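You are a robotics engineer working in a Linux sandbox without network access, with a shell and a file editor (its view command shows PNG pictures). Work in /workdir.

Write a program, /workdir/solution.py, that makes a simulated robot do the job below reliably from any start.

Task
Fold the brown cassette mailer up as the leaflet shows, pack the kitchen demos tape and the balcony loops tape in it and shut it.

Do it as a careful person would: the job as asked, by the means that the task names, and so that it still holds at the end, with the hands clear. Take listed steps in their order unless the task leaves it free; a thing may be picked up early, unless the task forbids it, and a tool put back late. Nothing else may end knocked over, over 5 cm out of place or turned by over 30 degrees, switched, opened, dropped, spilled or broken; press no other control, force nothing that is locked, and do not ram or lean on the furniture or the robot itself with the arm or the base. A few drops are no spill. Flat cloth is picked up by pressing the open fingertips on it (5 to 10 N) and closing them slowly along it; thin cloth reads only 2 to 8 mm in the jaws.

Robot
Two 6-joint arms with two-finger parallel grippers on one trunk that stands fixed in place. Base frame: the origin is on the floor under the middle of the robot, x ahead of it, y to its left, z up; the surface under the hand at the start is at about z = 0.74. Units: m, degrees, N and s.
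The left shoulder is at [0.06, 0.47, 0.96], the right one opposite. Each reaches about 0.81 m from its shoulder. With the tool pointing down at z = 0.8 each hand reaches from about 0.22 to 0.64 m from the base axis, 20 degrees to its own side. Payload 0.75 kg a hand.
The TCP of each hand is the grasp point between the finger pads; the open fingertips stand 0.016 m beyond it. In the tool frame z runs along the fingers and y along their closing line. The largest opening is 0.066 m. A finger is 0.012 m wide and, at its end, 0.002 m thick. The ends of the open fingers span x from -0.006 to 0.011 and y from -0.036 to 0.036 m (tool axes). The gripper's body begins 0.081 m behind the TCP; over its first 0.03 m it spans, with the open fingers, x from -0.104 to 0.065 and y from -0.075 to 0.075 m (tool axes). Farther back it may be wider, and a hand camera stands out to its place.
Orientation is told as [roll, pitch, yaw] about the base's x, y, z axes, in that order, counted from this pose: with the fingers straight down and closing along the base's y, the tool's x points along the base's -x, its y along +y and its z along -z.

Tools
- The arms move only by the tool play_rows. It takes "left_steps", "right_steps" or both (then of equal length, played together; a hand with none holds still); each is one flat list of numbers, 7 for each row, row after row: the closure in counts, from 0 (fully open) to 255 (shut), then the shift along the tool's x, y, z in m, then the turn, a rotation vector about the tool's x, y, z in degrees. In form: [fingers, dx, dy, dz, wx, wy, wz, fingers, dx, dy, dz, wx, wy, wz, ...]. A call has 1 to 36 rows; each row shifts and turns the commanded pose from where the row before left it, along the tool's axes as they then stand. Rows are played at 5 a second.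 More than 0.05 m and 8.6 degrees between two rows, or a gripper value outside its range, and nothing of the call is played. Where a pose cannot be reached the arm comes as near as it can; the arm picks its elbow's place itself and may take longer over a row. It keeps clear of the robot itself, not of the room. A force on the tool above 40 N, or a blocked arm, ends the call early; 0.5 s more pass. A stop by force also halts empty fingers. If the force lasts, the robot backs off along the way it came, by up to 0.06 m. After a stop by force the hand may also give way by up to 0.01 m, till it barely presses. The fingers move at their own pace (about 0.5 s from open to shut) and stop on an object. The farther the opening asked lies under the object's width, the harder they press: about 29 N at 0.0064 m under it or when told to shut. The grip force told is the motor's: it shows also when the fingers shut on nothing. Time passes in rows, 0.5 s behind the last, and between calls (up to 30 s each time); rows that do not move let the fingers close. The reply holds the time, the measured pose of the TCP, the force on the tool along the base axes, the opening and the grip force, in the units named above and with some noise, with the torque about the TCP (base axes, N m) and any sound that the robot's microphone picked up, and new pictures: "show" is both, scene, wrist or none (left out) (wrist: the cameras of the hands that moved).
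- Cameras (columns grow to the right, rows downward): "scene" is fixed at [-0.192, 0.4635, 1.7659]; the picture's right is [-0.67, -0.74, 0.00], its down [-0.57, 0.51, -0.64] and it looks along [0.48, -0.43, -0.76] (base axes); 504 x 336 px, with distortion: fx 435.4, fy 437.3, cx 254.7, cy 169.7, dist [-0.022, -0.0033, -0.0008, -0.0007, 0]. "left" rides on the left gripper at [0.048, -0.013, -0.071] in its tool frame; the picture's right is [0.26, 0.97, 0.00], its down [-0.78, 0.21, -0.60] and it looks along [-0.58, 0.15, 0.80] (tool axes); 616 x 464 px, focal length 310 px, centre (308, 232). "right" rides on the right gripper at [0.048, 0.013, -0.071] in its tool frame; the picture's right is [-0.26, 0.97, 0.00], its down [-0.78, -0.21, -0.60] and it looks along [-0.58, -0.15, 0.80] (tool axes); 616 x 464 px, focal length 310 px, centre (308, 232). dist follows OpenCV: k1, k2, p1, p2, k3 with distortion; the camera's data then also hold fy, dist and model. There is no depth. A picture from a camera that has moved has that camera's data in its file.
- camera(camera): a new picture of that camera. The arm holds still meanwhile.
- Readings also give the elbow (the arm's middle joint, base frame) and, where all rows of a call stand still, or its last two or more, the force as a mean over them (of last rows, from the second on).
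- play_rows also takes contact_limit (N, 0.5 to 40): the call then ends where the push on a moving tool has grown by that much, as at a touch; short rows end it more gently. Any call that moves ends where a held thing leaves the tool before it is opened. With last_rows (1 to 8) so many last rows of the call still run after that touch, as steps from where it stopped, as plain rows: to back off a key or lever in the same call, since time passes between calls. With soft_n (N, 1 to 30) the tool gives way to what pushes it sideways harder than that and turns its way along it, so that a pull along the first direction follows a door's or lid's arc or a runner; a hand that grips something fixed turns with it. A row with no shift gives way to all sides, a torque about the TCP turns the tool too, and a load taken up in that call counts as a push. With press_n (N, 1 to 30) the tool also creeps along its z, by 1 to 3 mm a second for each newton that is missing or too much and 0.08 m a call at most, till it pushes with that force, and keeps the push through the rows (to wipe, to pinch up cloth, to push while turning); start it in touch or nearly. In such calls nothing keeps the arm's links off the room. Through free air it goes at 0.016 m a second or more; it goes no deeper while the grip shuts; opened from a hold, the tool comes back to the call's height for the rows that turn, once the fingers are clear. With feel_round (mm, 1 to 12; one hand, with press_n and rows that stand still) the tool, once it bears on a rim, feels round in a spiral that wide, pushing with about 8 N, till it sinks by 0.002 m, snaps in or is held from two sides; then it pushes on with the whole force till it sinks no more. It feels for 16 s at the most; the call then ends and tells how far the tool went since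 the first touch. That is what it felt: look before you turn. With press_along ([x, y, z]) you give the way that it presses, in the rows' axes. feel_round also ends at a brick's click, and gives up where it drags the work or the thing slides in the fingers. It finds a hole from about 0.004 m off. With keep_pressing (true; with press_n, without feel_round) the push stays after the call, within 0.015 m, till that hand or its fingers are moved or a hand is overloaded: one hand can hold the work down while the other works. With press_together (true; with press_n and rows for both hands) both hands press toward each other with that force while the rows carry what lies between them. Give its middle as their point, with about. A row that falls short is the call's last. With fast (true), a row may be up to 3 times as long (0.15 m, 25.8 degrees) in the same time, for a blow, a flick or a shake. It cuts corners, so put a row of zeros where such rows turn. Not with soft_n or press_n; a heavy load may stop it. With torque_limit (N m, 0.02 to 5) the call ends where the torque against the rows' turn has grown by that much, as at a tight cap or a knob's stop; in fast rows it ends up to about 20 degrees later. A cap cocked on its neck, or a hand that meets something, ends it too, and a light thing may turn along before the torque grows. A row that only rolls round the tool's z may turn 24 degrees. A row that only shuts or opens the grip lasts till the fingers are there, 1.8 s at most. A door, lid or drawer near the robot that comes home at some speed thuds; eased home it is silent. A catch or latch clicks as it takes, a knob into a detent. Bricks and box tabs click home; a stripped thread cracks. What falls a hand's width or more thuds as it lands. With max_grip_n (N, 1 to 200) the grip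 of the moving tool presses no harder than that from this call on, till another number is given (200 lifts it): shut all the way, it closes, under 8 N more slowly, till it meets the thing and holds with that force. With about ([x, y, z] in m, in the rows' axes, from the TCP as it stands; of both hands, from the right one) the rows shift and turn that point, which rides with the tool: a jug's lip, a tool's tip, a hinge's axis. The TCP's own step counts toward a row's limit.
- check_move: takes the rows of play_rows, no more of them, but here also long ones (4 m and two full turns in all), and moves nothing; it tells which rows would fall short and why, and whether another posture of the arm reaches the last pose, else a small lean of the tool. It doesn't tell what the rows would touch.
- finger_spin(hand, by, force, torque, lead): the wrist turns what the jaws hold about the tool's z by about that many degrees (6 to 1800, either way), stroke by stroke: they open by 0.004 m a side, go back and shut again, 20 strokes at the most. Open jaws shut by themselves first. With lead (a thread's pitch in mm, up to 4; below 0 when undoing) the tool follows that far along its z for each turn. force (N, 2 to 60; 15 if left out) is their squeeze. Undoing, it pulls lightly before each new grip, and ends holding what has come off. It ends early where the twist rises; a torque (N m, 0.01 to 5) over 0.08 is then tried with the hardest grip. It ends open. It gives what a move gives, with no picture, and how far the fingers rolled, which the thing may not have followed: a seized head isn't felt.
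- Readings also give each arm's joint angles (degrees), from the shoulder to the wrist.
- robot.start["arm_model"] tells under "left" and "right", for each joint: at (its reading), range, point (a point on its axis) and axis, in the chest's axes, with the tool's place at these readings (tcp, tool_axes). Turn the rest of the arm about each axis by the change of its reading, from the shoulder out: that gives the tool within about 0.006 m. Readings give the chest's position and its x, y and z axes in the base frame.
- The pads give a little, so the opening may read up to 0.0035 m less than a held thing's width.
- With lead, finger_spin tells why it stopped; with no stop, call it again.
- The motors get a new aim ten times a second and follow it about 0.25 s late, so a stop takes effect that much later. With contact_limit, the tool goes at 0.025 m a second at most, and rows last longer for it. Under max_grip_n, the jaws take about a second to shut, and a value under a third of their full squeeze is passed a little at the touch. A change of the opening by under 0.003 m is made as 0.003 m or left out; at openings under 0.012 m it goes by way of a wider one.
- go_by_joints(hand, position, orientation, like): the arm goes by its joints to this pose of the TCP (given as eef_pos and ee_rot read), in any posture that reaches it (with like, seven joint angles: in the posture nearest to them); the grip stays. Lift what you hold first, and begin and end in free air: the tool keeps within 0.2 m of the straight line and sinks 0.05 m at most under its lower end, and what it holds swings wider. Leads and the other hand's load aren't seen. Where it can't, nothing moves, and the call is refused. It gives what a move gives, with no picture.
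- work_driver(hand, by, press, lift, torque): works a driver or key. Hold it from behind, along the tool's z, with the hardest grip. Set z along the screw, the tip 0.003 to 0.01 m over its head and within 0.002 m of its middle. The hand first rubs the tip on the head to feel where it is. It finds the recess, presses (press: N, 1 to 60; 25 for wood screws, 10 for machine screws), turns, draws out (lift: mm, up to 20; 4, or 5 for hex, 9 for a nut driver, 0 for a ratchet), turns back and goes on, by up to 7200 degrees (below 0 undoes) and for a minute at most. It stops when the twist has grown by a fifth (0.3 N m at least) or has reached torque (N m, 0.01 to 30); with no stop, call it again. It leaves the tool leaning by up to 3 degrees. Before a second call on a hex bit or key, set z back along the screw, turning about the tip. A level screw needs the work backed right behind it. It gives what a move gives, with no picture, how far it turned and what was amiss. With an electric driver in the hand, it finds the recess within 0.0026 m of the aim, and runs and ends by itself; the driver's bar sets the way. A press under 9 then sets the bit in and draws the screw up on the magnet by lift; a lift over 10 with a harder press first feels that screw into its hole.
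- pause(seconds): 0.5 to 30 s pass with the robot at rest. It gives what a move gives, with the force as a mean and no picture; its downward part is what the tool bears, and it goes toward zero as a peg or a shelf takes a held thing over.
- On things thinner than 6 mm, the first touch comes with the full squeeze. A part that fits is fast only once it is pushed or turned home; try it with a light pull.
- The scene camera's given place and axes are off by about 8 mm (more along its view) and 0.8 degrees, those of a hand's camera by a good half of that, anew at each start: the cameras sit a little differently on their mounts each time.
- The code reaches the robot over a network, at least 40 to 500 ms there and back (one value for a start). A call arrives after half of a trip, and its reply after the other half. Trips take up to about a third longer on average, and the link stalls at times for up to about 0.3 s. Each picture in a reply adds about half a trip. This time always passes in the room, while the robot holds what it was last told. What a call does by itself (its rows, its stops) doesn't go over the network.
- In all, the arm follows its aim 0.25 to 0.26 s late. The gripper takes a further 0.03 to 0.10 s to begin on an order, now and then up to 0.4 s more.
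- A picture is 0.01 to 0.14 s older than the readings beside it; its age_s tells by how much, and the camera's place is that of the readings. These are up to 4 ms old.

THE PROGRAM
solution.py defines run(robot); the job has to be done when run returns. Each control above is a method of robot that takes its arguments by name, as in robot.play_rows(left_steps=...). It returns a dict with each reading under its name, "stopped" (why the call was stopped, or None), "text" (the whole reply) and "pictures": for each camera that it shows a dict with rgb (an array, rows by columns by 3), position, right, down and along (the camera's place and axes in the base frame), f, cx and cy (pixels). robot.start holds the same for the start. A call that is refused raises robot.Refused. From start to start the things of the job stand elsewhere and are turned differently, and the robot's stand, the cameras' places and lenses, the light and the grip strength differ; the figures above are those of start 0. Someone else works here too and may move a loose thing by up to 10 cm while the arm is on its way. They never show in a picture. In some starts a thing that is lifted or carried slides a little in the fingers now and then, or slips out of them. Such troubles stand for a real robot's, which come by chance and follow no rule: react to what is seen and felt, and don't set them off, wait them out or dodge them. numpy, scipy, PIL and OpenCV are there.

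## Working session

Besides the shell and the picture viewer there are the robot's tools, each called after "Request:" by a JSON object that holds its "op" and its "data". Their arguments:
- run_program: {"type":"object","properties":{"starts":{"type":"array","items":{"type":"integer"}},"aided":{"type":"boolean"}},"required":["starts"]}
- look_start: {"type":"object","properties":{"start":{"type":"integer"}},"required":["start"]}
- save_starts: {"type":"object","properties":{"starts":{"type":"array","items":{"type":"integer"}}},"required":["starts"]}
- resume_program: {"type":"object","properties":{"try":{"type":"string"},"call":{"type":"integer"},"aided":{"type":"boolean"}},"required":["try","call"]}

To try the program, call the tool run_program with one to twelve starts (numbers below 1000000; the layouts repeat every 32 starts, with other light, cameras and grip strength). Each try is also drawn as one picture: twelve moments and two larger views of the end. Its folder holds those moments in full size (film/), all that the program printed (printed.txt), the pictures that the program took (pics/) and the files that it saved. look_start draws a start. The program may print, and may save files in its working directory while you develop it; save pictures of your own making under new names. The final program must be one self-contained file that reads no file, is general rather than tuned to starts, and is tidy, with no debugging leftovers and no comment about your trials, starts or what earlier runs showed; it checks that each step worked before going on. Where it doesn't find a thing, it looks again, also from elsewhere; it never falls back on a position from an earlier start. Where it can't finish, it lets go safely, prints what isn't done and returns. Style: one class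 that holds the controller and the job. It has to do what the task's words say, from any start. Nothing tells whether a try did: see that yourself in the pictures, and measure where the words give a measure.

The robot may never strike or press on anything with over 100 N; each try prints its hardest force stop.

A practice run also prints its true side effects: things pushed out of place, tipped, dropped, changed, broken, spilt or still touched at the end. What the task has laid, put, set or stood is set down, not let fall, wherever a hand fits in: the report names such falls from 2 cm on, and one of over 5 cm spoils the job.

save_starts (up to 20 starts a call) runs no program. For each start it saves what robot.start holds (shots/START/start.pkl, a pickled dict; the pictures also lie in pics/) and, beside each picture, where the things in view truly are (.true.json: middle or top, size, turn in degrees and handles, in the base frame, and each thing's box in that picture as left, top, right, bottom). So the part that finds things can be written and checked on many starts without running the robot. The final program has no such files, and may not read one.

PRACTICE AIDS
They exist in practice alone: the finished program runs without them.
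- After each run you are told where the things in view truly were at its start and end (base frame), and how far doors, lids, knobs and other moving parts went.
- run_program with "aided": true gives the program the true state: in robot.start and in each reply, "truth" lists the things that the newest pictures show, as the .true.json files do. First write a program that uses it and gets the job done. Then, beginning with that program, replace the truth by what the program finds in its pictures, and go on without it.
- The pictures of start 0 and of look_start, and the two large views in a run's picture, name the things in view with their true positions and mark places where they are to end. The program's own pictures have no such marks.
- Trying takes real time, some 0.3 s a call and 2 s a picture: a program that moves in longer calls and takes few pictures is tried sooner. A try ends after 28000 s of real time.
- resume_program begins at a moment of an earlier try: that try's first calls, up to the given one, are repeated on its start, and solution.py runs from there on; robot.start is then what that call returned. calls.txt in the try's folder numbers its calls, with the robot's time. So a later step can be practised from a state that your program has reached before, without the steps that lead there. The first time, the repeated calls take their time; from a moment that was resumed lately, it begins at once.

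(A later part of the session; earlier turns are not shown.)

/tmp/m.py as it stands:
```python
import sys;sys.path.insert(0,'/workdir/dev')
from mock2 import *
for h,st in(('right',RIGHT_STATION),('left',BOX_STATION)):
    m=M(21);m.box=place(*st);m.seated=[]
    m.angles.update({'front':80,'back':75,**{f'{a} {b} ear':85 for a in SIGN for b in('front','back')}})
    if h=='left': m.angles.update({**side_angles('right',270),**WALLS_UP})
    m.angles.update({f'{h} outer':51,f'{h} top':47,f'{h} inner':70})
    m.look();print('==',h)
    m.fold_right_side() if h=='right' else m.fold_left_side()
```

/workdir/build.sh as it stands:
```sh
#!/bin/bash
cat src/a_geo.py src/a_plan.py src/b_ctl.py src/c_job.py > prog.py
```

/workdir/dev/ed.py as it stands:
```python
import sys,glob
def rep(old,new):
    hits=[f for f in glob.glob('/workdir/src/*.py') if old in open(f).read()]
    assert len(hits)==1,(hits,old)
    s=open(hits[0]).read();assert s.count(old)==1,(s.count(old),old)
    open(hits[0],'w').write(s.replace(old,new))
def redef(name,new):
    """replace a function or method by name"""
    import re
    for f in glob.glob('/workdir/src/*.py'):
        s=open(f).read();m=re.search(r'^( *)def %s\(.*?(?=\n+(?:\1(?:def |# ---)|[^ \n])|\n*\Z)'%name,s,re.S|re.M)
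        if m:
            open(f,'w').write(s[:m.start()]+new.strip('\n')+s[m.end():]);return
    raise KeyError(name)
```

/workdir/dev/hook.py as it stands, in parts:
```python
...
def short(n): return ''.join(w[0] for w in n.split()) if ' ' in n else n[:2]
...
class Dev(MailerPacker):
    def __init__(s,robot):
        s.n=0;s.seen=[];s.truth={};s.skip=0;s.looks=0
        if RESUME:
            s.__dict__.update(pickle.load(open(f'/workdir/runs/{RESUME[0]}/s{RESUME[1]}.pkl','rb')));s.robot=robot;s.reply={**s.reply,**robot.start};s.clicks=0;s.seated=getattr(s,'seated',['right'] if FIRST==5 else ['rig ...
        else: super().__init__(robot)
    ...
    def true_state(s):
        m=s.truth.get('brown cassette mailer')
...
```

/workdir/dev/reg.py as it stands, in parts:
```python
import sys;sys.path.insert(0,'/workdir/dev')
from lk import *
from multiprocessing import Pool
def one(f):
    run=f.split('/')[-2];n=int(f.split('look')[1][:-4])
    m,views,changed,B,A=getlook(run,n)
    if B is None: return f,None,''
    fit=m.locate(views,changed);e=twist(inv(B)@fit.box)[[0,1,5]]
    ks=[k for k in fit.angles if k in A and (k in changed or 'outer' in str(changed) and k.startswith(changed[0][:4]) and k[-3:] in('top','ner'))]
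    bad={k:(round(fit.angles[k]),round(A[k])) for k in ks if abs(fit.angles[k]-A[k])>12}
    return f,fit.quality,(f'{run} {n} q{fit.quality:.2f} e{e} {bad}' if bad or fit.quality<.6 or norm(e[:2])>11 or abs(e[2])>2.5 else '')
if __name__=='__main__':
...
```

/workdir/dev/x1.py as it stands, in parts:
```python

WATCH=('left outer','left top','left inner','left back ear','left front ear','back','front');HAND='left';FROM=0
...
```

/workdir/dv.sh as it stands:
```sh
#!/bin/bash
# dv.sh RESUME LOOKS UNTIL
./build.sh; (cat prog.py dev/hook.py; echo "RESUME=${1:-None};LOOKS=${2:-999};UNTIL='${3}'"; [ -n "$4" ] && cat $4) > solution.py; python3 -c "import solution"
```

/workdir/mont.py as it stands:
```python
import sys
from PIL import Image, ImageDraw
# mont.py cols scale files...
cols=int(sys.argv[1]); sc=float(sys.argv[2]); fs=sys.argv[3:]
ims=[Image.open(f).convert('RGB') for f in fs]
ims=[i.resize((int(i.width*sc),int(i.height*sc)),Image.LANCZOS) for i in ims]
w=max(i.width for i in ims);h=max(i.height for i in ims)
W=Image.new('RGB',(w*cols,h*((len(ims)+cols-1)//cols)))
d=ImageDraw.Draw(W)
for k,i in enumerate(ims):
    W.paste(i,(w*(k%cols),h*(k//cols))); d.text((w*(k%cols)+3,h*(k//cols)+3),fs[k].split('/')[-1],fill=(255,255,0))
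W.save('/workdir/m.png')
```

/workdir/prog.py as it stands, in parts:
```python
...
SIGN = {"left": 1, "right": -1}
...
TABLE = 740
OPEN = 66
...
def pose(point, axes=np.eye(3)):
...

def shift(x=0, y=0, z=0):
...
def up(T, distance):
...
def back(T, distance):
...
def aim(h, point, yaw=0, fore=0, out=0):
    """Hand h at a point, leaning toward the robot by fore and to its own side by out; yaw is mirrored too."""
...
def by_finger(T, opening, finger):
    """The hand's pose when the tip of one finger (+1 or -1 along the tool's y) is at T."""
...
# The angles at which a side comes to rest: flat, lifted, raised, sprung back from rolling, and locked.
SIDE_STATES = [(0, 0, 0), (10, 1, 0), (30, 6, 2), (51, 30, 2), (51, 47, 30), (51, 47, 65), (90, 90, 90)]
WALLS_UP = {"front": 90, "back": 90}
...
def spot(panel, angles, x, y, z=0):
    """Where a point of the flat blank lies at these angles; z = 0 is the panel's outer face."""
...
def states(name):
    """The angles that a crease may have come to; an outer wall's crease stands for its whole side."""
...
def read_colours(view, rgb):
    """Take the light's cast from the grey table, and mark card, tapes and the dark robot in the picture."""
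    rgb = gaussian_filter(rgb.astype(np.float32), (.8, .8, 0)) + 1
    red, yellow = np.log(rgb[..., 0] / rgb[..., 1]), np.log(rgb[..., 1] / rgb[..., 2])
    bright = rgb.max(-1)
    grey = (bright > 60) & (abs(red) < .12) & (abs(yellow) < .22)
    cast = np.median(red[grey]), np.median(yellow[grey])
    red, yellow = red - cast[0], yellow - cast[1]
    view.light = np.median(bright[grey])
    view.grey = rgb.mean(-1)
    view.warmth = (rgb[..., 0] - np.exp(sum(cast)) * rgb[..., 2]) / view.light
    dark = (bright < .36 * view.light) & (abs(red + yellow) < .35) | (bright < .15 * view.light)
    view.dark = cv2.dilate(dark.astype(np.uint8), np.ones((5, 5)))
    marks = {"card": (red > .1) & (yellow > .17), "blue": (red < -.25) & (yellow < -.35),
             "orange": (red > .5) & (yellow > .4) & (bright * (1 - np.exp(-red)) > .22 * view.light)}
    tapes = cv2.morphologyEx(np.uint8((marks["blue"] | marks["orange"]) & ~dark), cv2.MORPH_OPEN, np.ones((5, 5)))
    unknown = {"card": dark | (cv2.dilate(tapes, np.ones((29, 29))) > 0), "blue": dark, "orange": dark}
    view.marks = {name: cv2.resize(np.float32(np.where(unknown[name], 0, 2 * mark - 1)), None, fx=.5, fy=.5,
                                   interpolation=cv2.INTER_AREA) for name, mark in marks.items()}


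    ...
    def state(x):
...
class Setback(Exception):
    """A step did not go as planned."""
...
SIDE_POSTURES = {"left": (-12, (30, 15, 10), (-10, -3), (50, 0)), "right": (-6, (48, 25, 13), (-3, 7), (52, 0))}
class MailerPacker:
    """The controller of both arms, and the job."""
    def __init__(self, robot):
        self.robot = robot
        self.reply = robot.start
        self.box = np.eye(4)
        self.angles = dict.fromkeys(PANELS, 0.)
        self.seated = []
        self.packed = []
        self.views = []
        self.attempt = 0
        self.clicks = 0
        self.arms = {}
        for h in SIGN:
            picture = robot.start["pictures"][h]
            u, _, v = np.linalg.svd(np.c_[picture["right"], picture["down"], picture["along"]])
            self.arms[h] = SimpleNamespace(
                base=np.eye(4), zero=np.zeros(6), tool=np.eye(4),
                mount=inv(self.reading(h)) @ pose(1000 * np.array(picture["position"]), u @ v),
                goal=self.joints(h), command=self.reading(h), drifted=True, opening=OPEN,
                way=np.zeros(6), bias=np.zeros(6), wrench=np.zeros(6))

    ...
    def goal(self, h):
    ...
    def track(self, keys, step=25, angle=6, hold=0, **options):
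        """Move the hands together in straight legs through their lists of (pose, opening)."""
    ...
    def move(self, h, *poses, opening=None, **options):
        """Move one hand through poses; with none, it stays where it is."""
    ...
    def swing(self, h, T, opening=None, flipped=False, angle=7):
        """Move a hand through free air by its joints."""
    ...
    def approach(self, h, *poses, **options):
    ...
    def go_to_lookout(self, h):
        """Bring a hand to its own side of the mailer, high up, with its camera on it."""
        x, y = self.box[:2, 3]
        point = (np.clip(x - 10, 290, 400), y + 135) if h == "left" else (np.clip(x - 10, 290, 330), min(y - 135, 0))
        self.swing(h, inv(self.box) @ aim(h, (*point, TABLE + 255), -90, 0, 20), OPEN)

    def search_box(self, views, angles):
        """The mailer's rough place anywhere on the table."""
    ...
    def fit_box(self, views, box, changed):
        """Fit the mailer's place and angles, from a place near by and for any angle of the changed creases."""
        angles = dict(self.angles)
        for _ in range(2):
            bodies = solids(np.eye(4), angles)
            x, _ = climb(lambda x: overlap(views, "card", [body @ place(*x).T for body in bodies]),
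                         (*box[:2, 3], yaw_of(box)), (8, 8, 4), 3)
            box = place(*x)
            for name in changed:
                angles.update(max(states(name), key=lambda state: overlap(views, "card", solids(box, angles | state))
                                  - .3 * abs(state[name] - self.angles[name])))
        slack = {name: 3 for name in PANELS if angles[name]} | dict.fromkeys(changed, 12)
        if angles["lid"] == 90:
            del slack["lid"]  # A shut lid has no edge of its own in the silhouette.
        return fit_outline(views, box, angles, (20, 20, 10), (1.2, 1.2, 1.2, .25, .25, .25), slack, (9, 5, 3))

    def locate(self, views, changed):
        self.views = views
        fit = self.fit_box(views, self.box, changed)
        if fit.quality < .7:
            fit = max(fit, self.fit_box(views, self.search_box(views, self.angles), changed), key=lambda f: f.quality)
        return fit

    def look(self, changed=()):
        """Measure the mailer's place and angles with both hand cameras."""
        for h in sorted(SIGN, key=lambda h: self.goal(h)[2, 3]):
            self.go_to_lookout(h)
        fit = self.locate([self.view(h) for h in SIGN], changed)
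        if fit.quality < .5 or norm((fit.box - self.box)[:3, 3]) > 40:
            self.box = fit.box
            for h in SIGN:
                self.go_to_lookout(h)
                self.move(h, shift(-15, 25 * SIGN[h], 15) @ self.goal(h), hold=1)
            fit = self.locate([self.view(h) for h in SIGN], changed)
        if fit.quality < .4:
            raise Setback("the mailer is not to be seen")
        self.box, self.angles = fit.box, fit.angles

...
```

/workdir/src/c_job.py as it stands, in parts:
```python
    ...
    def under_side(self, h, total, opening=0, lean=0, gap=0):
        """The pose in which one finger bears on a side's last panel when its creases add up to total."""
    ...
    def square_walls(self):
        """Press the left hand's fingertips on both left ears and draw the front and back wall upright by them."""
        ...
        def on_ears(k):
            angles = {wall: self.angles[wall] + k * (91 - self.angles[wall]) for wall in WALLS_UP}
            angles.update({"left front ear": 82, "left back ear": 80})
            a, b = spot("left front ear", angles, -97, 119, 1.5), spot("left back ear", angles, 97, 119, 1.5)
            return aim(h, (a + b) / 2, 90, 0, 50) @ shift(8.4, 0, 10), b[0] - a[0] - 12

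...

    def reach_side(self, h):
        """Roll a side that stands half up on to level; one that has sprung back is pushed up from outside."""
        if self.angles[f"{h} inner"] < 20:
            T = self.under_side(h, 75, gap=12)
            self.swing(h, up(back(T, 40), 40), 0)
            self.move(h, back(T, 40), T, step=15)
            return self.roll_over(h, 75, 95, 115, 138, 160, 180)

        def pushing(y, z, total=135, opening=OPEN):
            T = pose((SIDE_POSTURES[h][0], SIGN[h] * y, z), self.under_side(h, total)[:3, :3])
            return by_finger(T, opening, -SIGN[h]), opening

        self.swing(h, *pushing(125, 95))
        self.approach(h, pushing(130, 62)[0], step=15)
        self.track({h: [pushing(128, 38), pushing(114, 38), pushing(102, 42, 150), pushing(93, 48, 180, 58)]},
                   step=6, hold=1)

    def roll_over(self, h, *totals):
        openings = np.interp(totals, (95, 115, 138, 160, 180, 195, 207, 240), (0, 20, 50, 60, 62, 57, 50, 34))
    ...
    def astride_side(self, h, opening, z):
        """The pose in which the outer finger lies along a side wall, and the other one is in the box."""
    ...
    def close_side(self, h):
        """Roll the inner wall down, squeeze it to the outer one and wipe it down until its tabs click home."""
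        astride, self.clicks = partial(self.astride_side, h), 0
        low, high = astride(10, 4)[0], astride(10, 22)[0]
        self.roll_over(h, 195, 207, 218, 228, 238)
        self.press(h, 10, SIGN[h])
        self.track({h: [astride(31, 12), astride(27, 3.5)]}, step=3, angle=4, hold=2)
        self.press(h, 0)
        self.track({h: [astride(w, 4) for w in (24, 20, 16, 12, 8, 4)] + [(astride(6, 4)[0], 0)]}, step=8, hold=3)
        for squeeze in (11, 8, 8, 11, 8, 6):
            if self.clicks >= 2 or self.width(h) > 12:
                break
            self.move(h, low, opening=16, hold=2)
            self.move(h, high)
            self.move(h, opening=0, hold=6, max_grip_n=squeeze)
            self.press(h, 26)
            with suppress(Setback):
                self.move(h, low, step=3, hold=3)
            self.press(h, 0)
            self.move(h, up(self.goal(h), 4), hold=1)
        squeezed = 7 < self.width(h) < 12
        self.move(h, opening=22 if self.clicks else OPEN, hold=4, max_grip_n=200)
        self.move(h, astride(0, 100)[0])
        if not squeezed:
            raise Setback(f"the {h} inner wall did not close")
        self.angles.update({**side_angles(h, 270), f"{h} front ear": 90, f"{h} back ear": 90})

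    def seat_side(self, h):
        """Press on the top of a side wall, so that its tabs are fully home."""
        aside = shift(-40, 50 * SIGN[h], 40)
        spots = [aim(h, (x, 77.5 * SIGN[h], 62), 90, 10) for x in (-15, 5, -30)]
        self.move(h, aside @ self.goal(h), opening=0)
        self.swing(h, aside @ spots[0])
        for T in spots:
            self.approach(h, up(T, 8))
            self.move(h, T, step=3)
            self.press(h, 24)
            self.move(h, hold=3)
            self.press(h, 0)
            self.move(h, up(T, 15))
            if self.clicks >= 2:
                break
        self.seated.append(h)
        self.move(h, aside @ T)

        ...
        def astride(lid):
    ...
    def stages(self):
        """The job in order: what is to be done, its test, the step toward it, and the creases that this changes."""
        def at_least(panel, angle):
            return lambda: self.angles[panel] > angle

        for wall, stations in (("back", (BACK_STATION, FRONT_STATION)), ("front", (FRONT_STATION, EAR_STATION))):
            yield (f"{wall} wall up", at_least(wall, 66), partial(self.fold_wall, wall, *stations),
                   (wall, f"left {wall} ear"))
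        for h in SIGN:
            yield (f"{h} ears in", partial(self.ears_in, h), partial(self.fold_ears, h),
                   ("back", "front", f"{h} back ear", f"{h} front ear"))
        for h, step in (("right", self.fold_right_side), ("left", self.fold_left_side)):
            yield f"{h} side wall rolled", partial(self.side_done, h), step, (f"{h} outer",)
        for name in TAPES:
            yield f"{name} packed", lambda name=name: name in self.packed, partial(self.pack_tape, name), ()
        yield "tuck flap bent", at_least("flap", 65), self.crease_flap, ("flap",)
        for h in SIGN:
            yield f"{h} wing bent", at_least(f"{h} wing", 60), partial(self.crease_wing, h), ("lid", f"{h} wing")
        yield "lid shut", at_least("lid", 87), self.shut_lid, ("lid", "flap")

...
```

View /workdir/m.png

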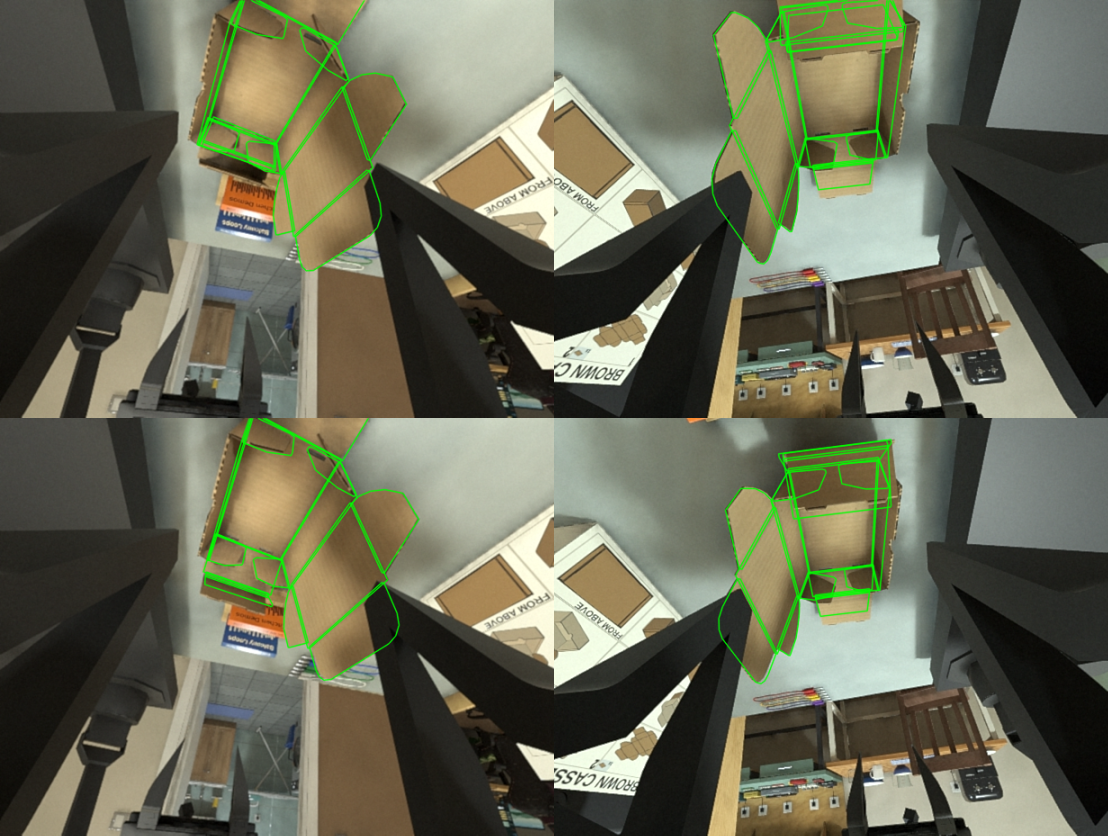

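```bash
cd /workdir && python3 - <<'EOF'
import sys;sys.path.insert(0,'dev')
from ed import *
redef('reach_side','''
    def reach_side(self, h):
        """Roll a side that stands half up on to level; one that has sprung back is taken between the fingers."""
        if self.angles[f"{h} top"] + self.angles[f"{h} inner"] < 70:
            T = self.under_side(h, 75, gap=12)
            self.swing(h, up(back(T, 40), 40), 0)
            self.move(h, back(T, 40), T, step=15)
            return self.roll_over(h, 75, 95, 115, 138, 160, 180)

        def over(y, z, total, opening):
            T = pose((SIDE_POSTURES[h][0], SIGN[h] * y, z), self.under_side(h, total, lean=3)[:3, :3])
            return by_finger(T, opening, SIGN[h]), opening

        self.swing(h, shift(-30, 30 * SIGN[h], 30) @ over(108, 100, 130, 20)[0], 20)
        self.approach(h, over(108, 100, 130, 20)[0], step=15)
        self.track({h: [over(96, 80, 130, 40), over(84, 64, 130, 50), over(68, 67, 140, 50), over(54, 69, 160, 52),
                        over(42, 66, 180, 56)]}, step=6, hold=1)
''')
redef('locate','''
    def locate(self, views, changed):
        self.views = views
        fits = [self.fit_box(views, self.box, changed)]
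        if fits[0].quality < .7:
            rough = self.search_box(views, self.angles)
            fits += [self.fit_box(views, rough, creases) for creases in (changed, (*WALLS_UP, *changed))]
        return max(fits, key=lambda fit: fit.quality)
''')
rep('''                                  - .3 * abs(state[name] - self.angles[name])))''','''                                  - .3 * sum(abs(angle - self.angles[part]) for part, angle in state.items())))''')
rep('''if fit.quality < .5 or norm''','''if fit.quality < .6 or norm''')
rep('''(51, 30, 2), (51, 47, 30), (51, 47, 65), (90, 90, 90)]''','''(51, 30, 2), (51, 30, 30), (51, 47, 35), (51, 47, 68), (90, 90, 90)]''')
rep('''        for h, step in (("right", self.fold_right_side), ("left", self.fold_left_side)):
            yield f"{h} side wall rolled", partial(self.side_done, h), step, (f"{h} outer",)
''','''        yield "right side rolled", partial(self.side_done, "right"), self.fold_right_side, (*WALLS_UP, "right outer")
        yield "left side rolled", partial(self.side_done, "left"), self.fold_left_side, ("left outer",)
''')
rep('''        self.move(h, aside @ self.goal(h), opening=0)
        self.swing(h, aside @ spots[0])
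''','''        self.swing(h, aside @ spots[0], 0)
''')
rep('''        self.move(h, astride(0, 100)[0])
        if not squeezed:
            raise Setback(f"the {h} inner wall did not close")
''','''        self.move(h, astride(0, 100)[0], shift(-40, 50 * SIGN[h]) @ astride(0, 135)[0])
        if not squeezed:
            self.angles.update(states(f"{h} outer")[-2])
            raise Setback(f"the {h} inner wall did not close")
''')
EOF
./build.sh; python3 /tmp/m.py 2>&1 | cut -c1-220 | grep -v "cam-left wing -[0-8]@[0-9]*$"
sed -i "s/    if B is None: return f,None,''/    if B is None: return f,None,''\n    if changed==('right outer',): changed=('front','back','right outer')/; s/k.startswith(changed\[0\]\[:4\])/k.startswith(changed[-1][:4])/; s/if abs(fit.angles\[k\]-A\[k\])>12}/if abs(fit.angles[k]-A[k])>(25 if 'wing' in k else 5 if k in('front','back') else 18)}/" dev/reg.py; sed -i "s/k.startswith(changed\[0\]\[:4\])/k.startswith(changed[-1][:4])/" dev/hook.py
OMP_NUM_THREADS=1 OPENBLAS_NUM_THREADS=1 python3 dev/reg.py '05[568]_*' '062*' 2>&1 | cut -c1-200 | tail -40
```

```text
== right
== left
273 looks; median q 0.9416243654822335
056_start53 299 q0.21 e[  48.7   -8.9 -127.3] {'front': (88, 80), 'back': (102, 81), 'right outer': (99, 50), 'right top': (90, 43), 'right inner': (90, 71)}
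062_start53 288 q0.71 e[ 4.6 -1.4 -0.4] {'right top': (26, 51)}
062_start53 293 q0.68 e[ 4.7 -1.3 -0.3] {'right inner': (68, 36)}
062_start53 322 q0.69 e[ 4.5 -2.3 -0.4] {'right outer': (18, 51), 'right top': (1, 27), 'right inner': (0, 36)}
062_start53 332 q0.69 e[ 4.4 -2.2 -0.4] {'right outer': (19, 51), 'right top': (1, 27), 'right inner': (0, 36)}
```

```bash
cd /workdir && python3 - <<'EOF'
import sys;sys.path.insert(0,'dev')
from ed import *
rep('''aim(h, (*point, TABLE + 255), -90, 0, 20), OPEN)''','''aim(h, (*point, TABLE + 255), -90, 0, 20 if h == "left" else 8), OPEN)''')
rep('np.ones((29, 29))','np.ones((23, 23))')
EOF
./build.sh; for l in 21 3; do python3 dev/mock2.py $l 2>&1 | grep -E "lookout|look:|SETBACK|NOT|time" | cut -c1-200 | head; done
cat > /tmp/x.py <<'EOF'

FIRST=4
_track=Dev.track
def track(s,keys,**o):
    h=next(iter(keys));k=keys[h]
    _track(s,keys,**o)
    if len(k)==7 and k[-1][1]==0 and k[0][1]==24 and h not in s.__dict__.setdefault('spoilt',[]):
        s.spoilt.append(h);print('spoil',h);_track(s,{h:[s.astride_side(h,w,z) for w,z in ((0,16),(4,8),(40,8))]},step=4,hold=2)
Dev.track=track
EOF
./dv.sh "('056_start53',263)" 8 pack_tape /tmp/x.py
```

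```text
time 1223.4
time 1244.0
```

Request:
{"op": "resume_program", "data": {"try": "056_start53", "call": 263, "aided": true}}

```text
start 53: the program ran to its end; ended at 1027 s after 107 calls; force stops 3, the hardest at 43 N; side effects: none; picture: runs/063_start53/film.png
truly, at the start (base frame, m): brown cassette mailer middle [0.314, 0.203, 0.741], turned -70.0 degrees; kitchen demos tape middle [0.35, -0.066, 0.784], turned -93.0 degrees; brown cassette mailer inside top [0.318, 0.204, 0.743], turned -70.0 degrees; balcony loops tape middle [0.345, -0.146, 0.784], turned -93.0 degrees; brown cassette mailer left back ear middle [0.354, 0.327, 0.741], turned to 0.0 degrees (shut 90.0, open 0.0); brown cassette mailer left outer wall middle [0.276, 0.309, 0.741], turned to -0.0 degrees (shut 90.0, open 0.0); brown cassette mailer left wall top middle [0.265, 0.339, 0.741], turned to 0.0 degrees (shut 90.0, open 0.0); brown cassette mailer back wall middle [0.391, 0.231, 0.741], turned to -0.0 degrees (shut 90.0, open 0.0); brown cassette mailer left inner wall middle [0.254, 0.369, 0.741], turned to 0.0 degrees (shut 90.0, open 0.0); brown cassette mailer left lid wing middle [0.435, 0.345, 0.741], turned to 0.0 degrees (shut 90.0, open 0.0); tape stand middle [0.347, -0.106, 0.753], turned -93.0 degrees; brown cassette mailer left front ear middle [0.204, 0.273, 0.741], turned to -0.0 degrees (shut 90.0, open 0.0); brown cassette mailer lid middle [0.466, 0.258, 0.741], turned to -0.0 degrees (shut 90.0, open 0.0); brown cassette mailer front wall middle [0.238, 0.175, 0.741], turned to 0.0 degrees (shut 90.0, open 0.0); brown cassette mailer right inner wall middle [0.374, 0.037, 0.741], turned to 0.0 degrees (shut 90.0, open 0.0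); brown cassette mailer right wall top middle [0.363, 0.067, 0.741], turned to 0.0 degrees (shut 90.0, open 0.0)
truly, at the end (base frame, m): brown cassette mailer middle [0.324, 0.132, 0.741], turned -93.0 degrees; kitchen demos tape middle [0.35, -0.066, 0.784], turned -93.0 degrees; brown cassette mailer inside top [0.328, 0.132, 0.743], turned -93.0 degrees; balcony loops tape middle [0.345, -0.146, 0.784], turned -93.0 degrees; brown cassette mailer right lid wing middle [0.396, 0.034, 0.848], turned to 0.3 degrees (shut 90.0, open 0.0); brown cassette mailer tuck flap middle [0.419, 0.126, 0.922], turned to -0.0 degrees (shut 90.0, open 0.0); brown cassette mailer left lid wing middle [0.406, 0.22, 0.848], turned to 0.4 degrees (shut 90.0, open 0.0); brown cassette mailer right inner wall middle [0.318, 0.042, 0.801], turned to 62.1 degrees (shut 90.0, open 0.0); brown cassette mailer right wall top middle [0.317, 0.014, 0.791], turned to 51.2 degrees (shut 90.0, open 0.0); brown cassette mailer lid middle [0.401, 0.127, 0.848], turned to -0.6 degrees (shut 90.0, open 0.0); brown cassette mailer right front ear middle [0.284, 0.051, 0.773], turned to 83.5 degrees (shut 90.0, open 0.0); brown cassette mailer right back ear middle [0.355, 0.05, 0.774], turned to 90.0 degrees (shut 90.0, open 0.0); brown cassette mailer left front ear middle [0.293, 0.22, 0.773], turned to 74.2 degrees (shut 90.0, open 0.0); brown cassette mailer right outer wall middle [0.318, 0.031, 0.765], turned to 52.1 degrees (shut 90.0, open 0.0); brown cassette mailer left back ear middle [0.367, 0.22, 0.773], turned to 63.1 degrees (shut 90.0, open 0.0); brown cassette mailer left inner wall middle [0.334, 0.307, 0.755], turned to 0.2 degrees (shut 90.0, open 0.0)
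truly, parts that move: brown cassette mailer left back ear turns from 90 (shut) to 0 (open) degrees: 0 at the start, 0 to 78.9 on the way, 63.1 at the end; brown cassette mailer left outer wall turns from 90 (shut) to 0 (open) degrees: -0 at the start, -0 to 10.1 on the way, 8 at the end; brown cassette mailer left wall top turns from 90 (shut) to 0 (open) degrees: 0 at the start, 0 to 1.1 on the way, 0.6 at the end; brown cassette mailer back wall turns from 90 (shut) to 0 (open) degrees: -0 at the start, -0 to 84.2 on the way, 77 at the end; brown cassette mailer left inner wall turns from 90 (shut) to 0 (open) degrees: 0 at the start, 0 to 0.3 on the way, 0.2 at the end; brown cassette mailer left lid wing turns from 90 (shut) to 0 (open) degrees: 0 at the start, 0 to 0.4 on the way, 0.4 at the end; brown cassette mailer left front ear turns from 90 (shut) to 0 (open) degrees: -0 at the start, -0 to 91.4 on the way, 74.2 at the end; brown cassette mailer lid turns from 90 (shut) to 0 (open) degrees: -0 at the start, -0.6 to -0 on the way, -0.6 at the end
4 setbacks; stopped by hook
```

```bash
cd /workdir && cat runs/063*/log.txt | cut -c1-200
```

```text
  278 STOP stopped in row 10 (right hand): the held thing left the tool; the commanded pose
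spoil right
Setback: the right inner wall did not close
295 t854 box 331,125,-7 e[ 3.9 -1.8  0. ] q0.72 c1 fr=80 ba=77 lfe=87/78 lbe=84/64 ro=52/52 rt=25/47 ri=25/64
  310 STOP stopped in row 8 (right hand): the force on the tool passed its limit at 43 N (t
Setback: stopped in row 8 (right hand): the force on the tool passed its limit at 43 N (the readings are from after the stop); the commanded pose is now the measured one
322 t914 box 328,125,-6 e[ 4.  -2.3 -0.2] q0.74 c1 fr=80/79 ba=76/76 lfe=87/74 lbe=83/63 rbe=84/91 ro=52/52 rt=24/51 ri=25/54
  334 STOP stopped in row 7 (right hand): the force on the tool passed its limit at 40 N (t
Setback: stopped in row 7 (right hand): the force on the tool passed its limit at 40 N (the readings are from after the stop); the commanded pose is now the measured one
346 t970 box 327,126,-5 e[ 3.9 -2.   0.6] q0.75 c1 fr=80/79 ba=77/77 lfe=87/74 lbe=83/63 rbe=84/91 ro=52/52 rt=24/51 ri=24/55
  358 STOP stopped in row 8 (right hand): the force on the tool passed its limit at 40 N (t
Setback: stopped in row 8 (right hand): the force on the tool passed its limit at 40 N (the readings are from after the stop); the commanded pose is now the measured one
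370 t1027 box 328,129,-3 e[ 4.1 -2.8 -0.2] q0.78 c3 lfe=86/74 lbe=83/63 rbe=84/90 rt=23/51 ri=22/62
stopped by hook
```

```bash
cd /workdir && for r in runs/05[356]_*; do echo -n "${r:5} "; grep -E " lbe=[5-9][0-9]| lbe=1[0-9][0-9]| rbe=" $r/log.txt | head -4 | sed -E 's/.*e\[([^]]*)\] q[0-9.]+ c[0-9]+/[\1]/; s/ (lo|r[oti]|fr|[lr]fe)=[0-9/-]+//g' | tr '\n' ' ' | tr -s ' '; echo; done | cut -c1-220
```

```text
053_start11 
053_start16 
053_start23 [ 1.1 -0.1 -0.8] ba=64 lbe=88/79 [ 1.4 -0.1 -0.4] ba=63/63 lbe=87/79 rbe=82/80 [1. 0.5 0. ] lbe=86/78 [ 0.5 0.2 -0.7] lbe=86/75 
053_start29 [-0.4 0.9 0.3] ba=63 lbe=83/78 [-1.1 1.2 1.2] ba=62/62 rbe=81/80 [0.7 1.1 0.7] lbe=83/78 [-0.4 1.2 1.2] lbe=83/70 
053_start5 [-0.9 0.2 0.8] ba=63 lbe=87/78 [-0.5 1.5 -0. ] ba=62/62 lbe=86/78 rbe=81/79 [-0.5 1.2 0.8] lbe=85/78 [-0.3 1.6 0.1] lbe=86/70 
053_start7 [-1.3 0.9 0.1] ba=64 lbe=89/76 [-1.6 1.7 -0.7] ba=60/60 lbe=89/76 rbe=83/81 [-1.7 1.1 0.1] lbe=88/75 [-2.1 1.9 -0.4] lbe=88/69 
055_start11 [-0.6 -0. -0.1] ba=63 lbe=84/78 [-0.3 -0.4 -0.2] ba=62/62 lbe=84/78 rbe=82/80 [ 0.4 -0.3 -0.2] lbe=83/77 [ 0.1 0.2 -0.2] lbe=83/75 
055_start14 [4.2 0.9 0.8] ba=63 lbe=84/80 [4. 0.9 1.2] ba=62/62 rbe=82/79 [5.2 1.3 0.7] lbe=84/77 
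055_start16 [ 9.2 -3.6 -0.3] ba=64 lbe=81/78 [ 8.9 -2.9 -0.3] ba=62/62 rbe=81/78 [ 9.2 -2.7 -0.2] lbe=81/70 
055_start20 [ 2.4 -2.1 -0.6] ba=64 lbe=87/78 [ 2.4 -2.3 -0.3] ba=63/63 lbe=87/78 rbe=80/78 [ 1.2 -2.2 -1.1] lbe=86/77 [ 1.5 -1.4 -0.6] lbe=86/74 
055_start7 [-2.1 1.1 -0. ] ba=63 lbe=92/76 [-1.6 0.7 0. ] ba=60/60 lbe=91/76 rbe=84/83 [-2. 1.1 -0.6] lbe=90/76 [-2.7 1.4 -0.9] lbe=90/67 
056_start32 [-4.9 -0.3 -0.2] ba=63 lbe=88/79 [-5.5 0.2 0.2] ba=63/63 lbe=87/79 rbe=80/78 [-4.9 0.3 -0. ] lbe=86/79 [-4.9 -0.1 0.4] lbe=86/72 
056_start35 [0.8 0.5 0.3] ba=63 lbe=84/81 [1.4 1.1 0.1] ba=61/61 rbe=82/80 [ 0.4 0.8 -0.4] lbe=85/73 
056_start42 [-1. 4. 0.7] ba=63 lbe=90/80 [-0.8 4.4 1.4] ba=62/62 lbe=89/79 rbe=82/79 [0.9 4.3 0.8] lbe=88/79 [1.1 4.9 0.6] lbe=88/71 
056_start53 [ 3.9 -2.2 0.6] ba=64 lbe=84/79 [ 4.2 -1.8 -0.1] ba=62/62 lbe=84/78 rbe=83/80 [ 5. -2. -0.1] lbe=84/78 
056_start57 [3.7 2.6 1. ] ba=63 lbe=84/80 [3.6 2.7 0.1] ba=63/63 rbe=81/78 [3.7 2.2 0.1] lbe=84/74 
056_start58 [1.4 0.9 0.1] ba=63 lbe=83/80 [1.3 1.2 0.4] ba=63/63 rbe=82/80 [2.1 0.5 0.1] lbe=83/78 
```

```bash
cd /workdir && python3 - <<'EOF'
import sys;sys.path.insert(0,'dev')
from ed import *
rep('''        self.seated = []
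''','''        self.creased = []
        self.seated = []
''')
rep('''        if self.angles[f"{h} top"] + self.angles[f"{h} inner"] < 70:''','''        if h not in self.creased:''')
rep('''        self.roll_over(h, 195, 207, 218, 228, 238)
''','''        self.roll_over(h, 195, 207, 218, 228, 238)
        self.creased.append(h)
''')
EOF
sed -i "s/s.clicks=0;s.seated=/s.clicks=0;s.creased=getattr(s,'creased',[]);s.seated=/" dev/hook.py
(cat dev/x1.py; cat <<'EOF'
STEPS=('square_walls',);HAND='left';FIRST=4;WATCH=('left back ear','left front ear','back','front');FROM=267
_play=Dev.play
def play(s,paths,**o):
    import inspect
    names=[f.function for f in inspect.stack(0)];n=len(next(iter(paths.values())))
    if 'square_walls' in names and 'swing' not in names and n>8:
        for i in range(0,n,3): _play(s,{h:p[i:i+3] for h,p in paths.items()},**o)
    else: _play(s,paths,**o)
Dev.play=play
def reach_side(s,h): raise Stop
Dev.reach_side=reach_side
EOF
) > /tmp/x.py; ./dv.sh "('056_start53',263)" 8 pack_tape /tmp/x.py
```

```text
(no output)
```

Request:
{"op": "resume_program", "data": {"try": "056_start53", "call": 263, "aided": true}}

```text
start 53: the program ran to its end; ended at 808 s after 12 calls; force stops 0; side effects: tape mailer left front ear is still touched; tape mailer left back ear is still touched; picture: runs/064_start53/film.png
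truly, at the start (base frame, m): brown cassette mailer middle [0.314, 0.203, 0.741], turned -70.0 degrees; kitchen demos tape middle [0.35, -0.066, 0.784], turned -93.0 degrees; brown cassette mailer inside top [0.318, 0.204, 0.743], turned -70.0 degrees; balcony loops tape middle [0.345, -0.146, 0.784], turned -93.0 degrees; brown cassette mailer left back ear middle [0.354, 0.327, 0.741], turned to 0.0 degrees (shut 90.0, open 0.0); brown cassette mailer left outer wall middle [0.276, 0.309, 0.741], turned to -0.0 degrees (shut 90.0, open 0.0); brown cassette mailer left wall top middle [0.265, 0.339, 0.741], turned to 0.0 degrees (shut 90.0, open 0.0); brown cassette mailer back wall middle [0.391, 0.231, 0.741], turned to -0.0 degrees (shut 90.0, open 0.0); brown cassette mailer left inner wall middle [0.254, 0.369, 0.741], turned to 0.0 degrees (shut 90.0, open 0.0); brown cassette mailer left lid wing middle [0.435, 0.345, 0.741], turned to 0.0 degrees (shut 90.0, open 0.0); tape stand middle [0.347, -0.106, 0.753], turned -93.0 degrees; brown cassette mailer left front ear middle [0.204, 0.273, 0.741], turned to -0.0 degrees (shut 90.0, open 0.0); brown cassette mailer lid middle [0.466, 0.258, 0.741], turned to -0.0 degrees (shut 90.0, open 0.0); brown cassette mailer front wall middle [0.238, 0.175, 0.741], turned to 0.0 degrees (shut 90.0, open 0.0); brown cassette mailer right inner wall middle [0.374, 0.037, 0.741], turned to 0.0 degrees (shut 90.0, open 0.0); brown cassette mailer right wall top middle [0.363, 0.067, 0.741], turned to 0.0 degrees (shut 90.0, open 0.0)
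truly, at the end (base frame, m): brown cassette mailer middle [0.332, 0.127, 0.741], turned -95.0 degrees; kitchen demos tape middle [0.35, -0.066, 0.784], turned -93.0 degrees; brown cassette mailer inside top [0.336, 0.127, 0.743], turned -95.0 degrees; balcony loops tape middle [0.345, -0.146, 0.784], turned -93.0 degrees; brown cassette mailer left back ear middle [0.373, 0.209, 0.772], turned to 77.7 degrees (shut 90.0, open 0.0); brown cassette mailer left front ear middle [0.309, 0.208, 0.769], turned to 91.2 degrees (shut 90.0, open 0.0); brown cassette mailer left outer wall middle [0.342, 0.239, 0.747], turned to 10.1 degrees (shut 90.0, open 0.0); brown cassette mailer left wall top middle [0.344, 0.27, 0.752], turned to 1.1 degrees (shut 90.0, open 0.0); brown cassette mailer left lid wing middle [0.407, 0.214, 0.85], turned to 0.4 degrees (shut 90.0, open 0.0); brown cassette mailer left inner wall middle [0.347, 0.301, 0.759], turned to 0.3 degrees (shut 90.0, open 0.0); brown cassette mailer front wall middle [0.28, 0.131, 0.77], turned to 89.5 degrees (shut 90.0, open 0.0); brown cassette mailer back wall middle [0.389, 0.122, 0.77], turned to 82.3 degrees (shut 90.0, open 0.0); brown cassette mailer lid middle [0.4, 0.121, 0.849], turned to -0.4 degrees (shut 90.0, open 0.0); brown cassette mailer tuck flap middle [0.41, 0.12, 0.925], turned to -0.0 degrees (shut 90.0, open 0.0); brown cassette mailer right back ear middle [0.359, 0.04, 0.772], turned to 79.9 degrees (shut 90.0, open 0.0); brown cassette mailer right outer wall middle [0.324, 0.025, 0.764], turned to 49.9 degrees (shut 90.0, open 0.0)
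truly, parts that move: brown cassette mailer left back ear turns from 90 (shut) to 0 (open) degrees: 0 at the start, 0 to 78.8 on the way, 77.7 at the end; brown cassette mailer left outer wall turns from 90 (shut) to 0 (open) degrees: -0 at the start, -0 to 10.1 on the way, 10.1 at the end; brown cassette mailer left wall top turns from 90 (shut) to 0 (open) degrees: 0 at the start, 0 to 1.1 on the way, 1.1 at the end; brown cassette mailer back wall turns from 90 (shut) to 0 (open) degrees: -0 at the start, -0 to 82.3 on the way, 82.3 at the end; brown cassette mailer left inner wall turns from 90 (shut) to 0 (open) degrees: 0 at the start, 0 to 0.3 on the way, 0.3 at the end; brown cassette mailer left lid wing turns from 90 (shut) to 0 (open) degrees: 0 at the start, 0 to 0.4 on the way, 0.4 at the end; brown cassette mailer left front ear turns from 90 (shut) to 0 (open) degrees: -0 at the start, -0 to 91.4 on the way, 91.2 at the end; brown cassette mailer lid turns from 90 (shut) to 0 (open) degrees: -0 at the start, -0.4 to -0 on the way, -0.4 at the end
0 setbacks; stopped by hook
```

```bash
cd /workdir && cat runs/064*/log.txt | cut -c1-200; f=$(ls runs/064*/pics/*_left.png | tail -8); python3 mont.py 4 .62 $f
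```

```text
267 settle w48.4 tip [10.1 72.3 65.3] err [ 2.4 -0.8 -0.1] F [ 3. -2. -3.] [-5.   2.   0.1] lbe=78 lfe=91 ba=63 fr=79
268 settle w48.4 tip [ 6.8 73.5 64.1] err [-1.   0.4 -1.3] F [ 3. -1. -4.] [-5.   2.   0.1] lbe=78 lfe=91 ba=63 fr=79
269 settle w48.4 tip [ 6.3 73.2 64.6] err [-1.5  0.2 -0.8] F [ 3. -2. -4.] [-5.   2.   0.1] lbe=78 lfe=91 ba=63 fr=79
270 settle w48.4 tip [ 8.  72.9 66.2] err [ 0.3 -0.1  0.8] F [ 4. -1. -4.] [-5.   2.   0.1] lbe=78 lfe=91 ba=63 fr=79
271 square_walls w48.4 tip [ 9.4 72.9 59.1] err [ 1.7 -0.1  3.7] F [-4.  2.  6.] [-5.   2.   0.1] lbe=79 lfe=91 ba=63 fr=79
272 square_walls w48.4 tip [ 9.1 73.1 58.5] err [1.4 0.  3.1] F [-4.  0.  9.] [-4.   2.1  0.1] lbe=79 lfe=91 ba=63 fr=79
273 square_walls w32.0 tip [ 4.5 73.5 53.8] err [0.9 0.4 2.5] F [-1.  1.  8.] [-4.   2.1  0.1] lbe=78 lfe=91 ba=75 fr=82
274 square_walls w14.8 tip [ 1.6 73.7 48. ] err [1.5 0.7 2.7] F [2. 1. 8.] [-5.   2.   0.1] lbe=78 lfe=91 ba=82 fr=89
275 square_walls w14.4 tip [ 1.5 73.7 48. ] err [1.4 0.7 2.6] F [-0.  1.  9.] [-5.   2.   0.1] lbe=78 lfe=91 ba=82 fr=90
stopped by hook
```

View /workdir/m.png

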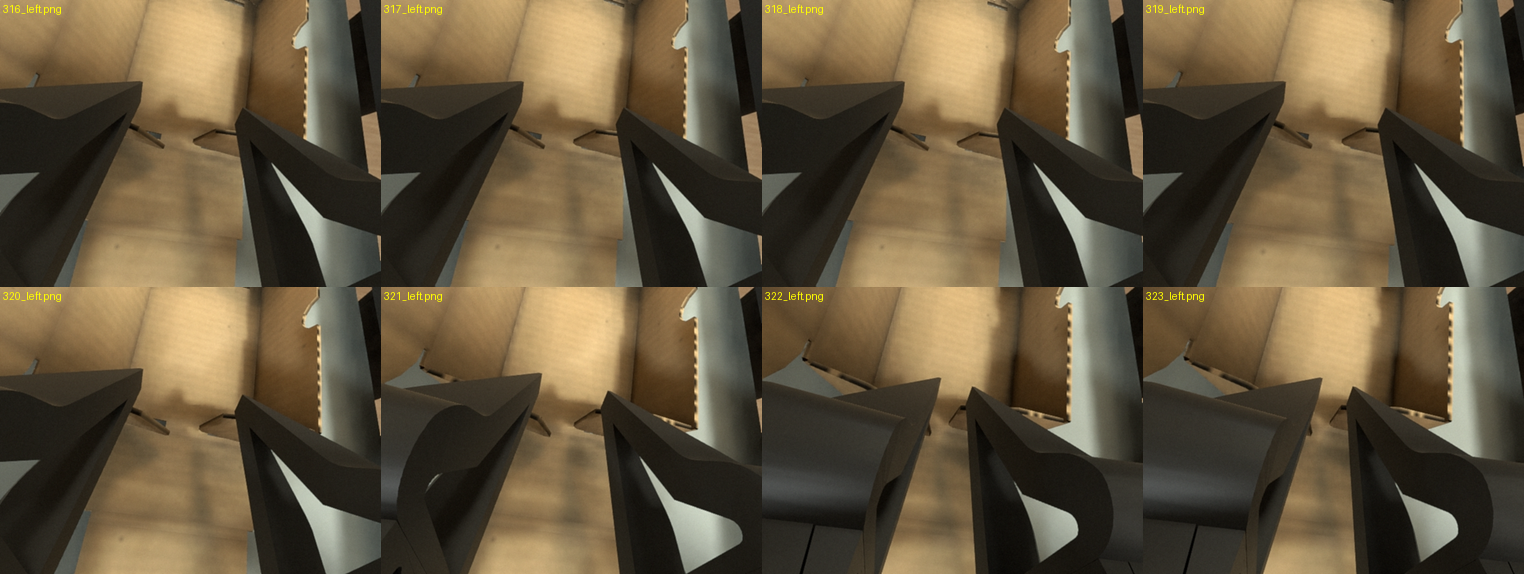

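```bash
cd /workdir && python3 - <<'EOF'
import sys;sys.path.insert(0,'dev')
from ed import *
rep('''            a, b = spot("left front ear", angles, -97, 119, 1.5), spot("left back ear", angles, 97, 119, 1.5)''',
'''            a, b = spot("left front ear", angles, -95.5, 121.5, 1.5), spot("left back ear", angles, 99, 115, 1.5)''')
EOF
cat >> dev/hook.py <<'EOF'
def _sq(s):
    MailerPacker.square_walls(s);s.truth={};s.move('left',hold=1,show='scene');A=s.true_state()[1];print('  squared',*[f'{short(k)}={A[k]:.0f}' for k in('front','back','left back ear','left front ear') if k in A])
Dev.square_walls=_sq
def _cs(s,h):
    n=s.n;MailerPacker.close_side(s,h);print('  close_side calls',s.n-n)
Dev.close_side=_cs
EOF
cat > /tmp/x.py <<'EOF'

FIRST=4
_track=Dev.track
def track(s,keys,**o):
    h=next(iter(keys));k=keys[h]
    _track(s,keys,**o)
    if len(k)==7 and k[-1][1]==0 and k[0][1]==24 and h not in s.__dict__.setdefault('spoilt',[]):
        s.spoilt.append(h);print('spoil',h);_track(s,{h:[s.astride_side(h,w,z) for w,z in ((0,16),(4,8),(40,8))]},step=4,hold=2)
Dev.track=track
EOF
./dv.sh "('056_start53',263)" 8 pack_tape /tmp/x.py
```

```text
(no output)
```

Request:
{"op": "resume_program", "data": {"try": "056_start53", "call": 263, "aided": true}}

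```text
start 53: the program ran to its end; ended at 977 s after 92 calls; force stops 1, the hardest at 40 N; side effects: none; picture: runs/065_start53/film.png
truly, at the start (base frame, m): brown cassette mailer middle [0.314, 0.203, 0.741], turned -70.0 degrees; kitchen demos tape middle [0.35, -0.066, 0.784], turned -93.0 degrees; brown cassette mailer inside top [0.318, 0.204, 0.743], turned -70.0 degrees; balcony loops tape middle [0.345, -0.146, 0.784], turned -93.0 degrees; brown cassette mailer left back ear middle [0.354, 0.327, 0.741], turned to 0.0 degrees (shut 90.0, open 0.0); brown cassette mailer left outer wall middle [0.276, 0.309, 0.741], turned to -0.0 degrees (shut 90.0, open 0.0); brown cassette mailer left wall top middle [0.265, 0.339, 0.741], turned to 0.0 degrees (shut 90.0, open 0.0); brown cassette mailer back wall middle [0.391, 0.231, 0.741], turned to -0.0 degrees (shut 90.0, open 0.0); brown cassette mailer left inner wall middle [0.254, 0.369, 0.741], turned to 0.0 degrees (shut 90.0, open 0.0); brown cassette mailer left lid wing middle [0.435, 0.345, 0.741], turned to 0.0 degrees (shut 90.0, open 0.0); tape stand middle [0.347, -0.106, 0.753], turned -93.0 degrees; brown cassette mailer left front ear middle [0.204, 0.273, 0.741], turned to -0.0 degrees (shut 90.0, open 0.0); brown cassette mailer lid middle [0.466, 0.258, 0.741], turned to -0.0 degrees (shut 90.0, open 0.0); brown cassette mailer front wall middle [0.238, 0.175, 0.741], turned to 0.0 degrees (shut 90.0, open 0.0); brown cassette mailer right inner wall middle [0.374, 0.037, 0.741], turned to 0.0 degrees (shut 90.0, open 0.0); brown cassette mailer right wall top middle [0.363, 0.067, 0.741], turned to 0.0 degrees (shut 90.0, open 0.0)
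truly, at the end (base frame, m): brown cassette mailer middle [0.338, 0.136, 0.741], turned -95.0 degrees; kitchen demos tape middle [0.35, -0.066, 0.784], turned -93.0 degrees; brown cassette mailer inside top [0.342, 0.136, 0.743], turned -95.0 degrees; balcony loops tape middle [0.345, -0.146, 0.784], turned -93.0 degrees; brown cassette mailer right lid wing middle [0.41, 0.037, 0.848], turned to 1.1 degrees (shut 90.0, open 0.0); brown cassette mailer tuck flap middle [0.436, 0.128, 0.921], turned to -0.0 degrees (shut 90.0, open 0.0); brown cassette mailer left lid wing middle [0.425, 0.222, 0.848], turned to 1.1 degrees (shut 90.0, open 0.0); brown cassette mailer right inner wall middle [0.331, 0.046, 0.802], turned to 60.1 degrees (shut 90.0, open 0.0); brown cassette mailer right wall top middle [0.329, 0.018, 0.791], turned to 50.8 degrees (shut 90.0, open 0.0); brown cassette mailer lid middle [0.418, 0.129, 0.847], turned to 1.0 degrees (shut 90.0, open 0.0); brown cassette mailer right front ear middle [0.288, 0.056, 0.776], turned to 80.8 degrees (shut 90.0, open 0.0); brown cassette mailer right back ear middle [0.369, 0.049, 0.774], turned to 79.9 degrees (shut 90.0, open 0.0); brown cassette mailer left front ear middle [0.302, 0.218, 0.776], turned to 91.6 degrees (shut 90.0, open 0.0); brown cassette mailer right outer wall middle [0.33, 0.035, 0.764], turned to 51.8 degrees (shut 90.0, open 0.0); brown cassette mailer left back ear middle [0.384, 0.219, 0.774], turned to 73.0 degrees (shut 90.0, open 0.0); brown cassette mailer left inner wall middle [0.353, 0.311, 0.751], turned to 0.3 degrees (shut 90.0, open 0.0)
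truly, parts that move: brown cassette mailer left back ear turns from 90 (shut) to 0 (open) degrees: 0 at the start, 0 to 81.1 on the way, 73 at the end; brown cassette mailer left outer wall turns from 90 (shut) to 0 (open) degrees: -0 at the start, -0 to 10.1 on the way, 5.7 at the end; brown cassette mailer left wall top turns from 90 (shut) to 0 (open) degrees: 0 at the start, 0 to 1.1 on the way, 0.8 at the end; brown cassette mailer back wall turns from 90 (shut) to 0 (open) degrees: -0 at the start, -0 to 92.6 on the way, 75.1 at the end; brown cassette mailer left inner wall turns from 90 (shut) to 0 (open) degrees: 0 at the start, 0 to 0.3 on the way, 0.3 at the end; brown cassette mailer left lid wing turns from 90 (shut) to 0 (open) degrees: 0 at the start, 0 to 3.4 on the way, 1.1 at the end; brown cassette mailer left front ear turns from 90 (shut) to 0 (open) degrees: -0 at the start, -0 to 105.6 on the way, 91.6 at the end; brown cassette mailer lid turns from 90 (shut) to 0 (open) degrees: -0 at the start, -0.6 to 1.3 on the way, 1 at the end
4 setbacks; stopped by hook
```

```bash
cd /workdir && cat runs/065*/log.txt | cut -c1-200
```

```text
  squared fr=84 ba=88 lbe=78 lfe=88
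  279 STOP stopped in row 10 (right hand): the held thing left the tool; the commanded pose
spoil right
Setback: the right inner wall did not close
296 t856 box 338,135,-3 e[ 4.3 -2.9 -0.2] q0.75 c1 fr=74 ba=68 lbe=84/64 ro=52/52 rt=50/52 ri=37/61
  squared fr=78 ba=93 lbe=64 lfe=92
  310 STOP stopped in row 6 (right hand): the force on the tool passed its limit at 40 N (t
Setback: stopped in row 6 (right hand): the force on the tool passed its limit at 40 N (the readings are from after the stop); the commanded pose is now the measured one
322 t913 box 348,151,-3 e[ 4.7 -3.9 -0.4] q0.89 c1 fr=67/67 ba=78/77 lbe=83/73 rfe=87/81 ro=52/52 rt=49/51 ri=67/60
Setback: left hand out of reach, approached as far as the arm can
337 t942 box 347,151,-3 e[ 4.6 -3.7 -0.4] q0.85 c0 fr=67/67 ba=78/77 lbe=83/73 lo=0/6 rfe=87/81 ro=52/52 rt=52/51 ri=37/60
Setback: left hand out of reach, approached as far as the arm can
355 t977 box 343,133,-5 e[ 5.1 -2.7  0.3] q0.81 c0 lbe=83/73 lo=0/6 rfe=87/81 ri=39/60
stopped by hook
```

```bash
cd /workdir && cp /tmp/x.py dev/spoil.py; (cat dev/spoil.py dev/x1.py; cat <<'EOF'
STEPS=('reach_side','close_side');HAND='right';WATCH=('right outer','right top','right inner','right back ear','right front ear','back','front');FROM=298
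_play=Dev.play
def play(s,paths,**o):
    import inspect
    names=[f.function for f in inspect.stack(0)];n=len(next(iter(paths.values())))
    if s.n>298 and 'reach_side' in names and 'swing' not in names and n>8:
        for i in range(0,n,3): _play(s,{h:p[i:i+3] for h,p in paths.items()},**o)
    else: _play(s,paths,**o)
Dev.play=play
def let_go(s):
    if s.n>298: raise Stop
    MailerPacker.let_go(s)
Dev.let_go=let_go
EOF
) > /tmp/x.py; ./dv.sh "('056_start53',263)" 2 fold_left_side /tmp/x.py
```

```text
(no output)
```

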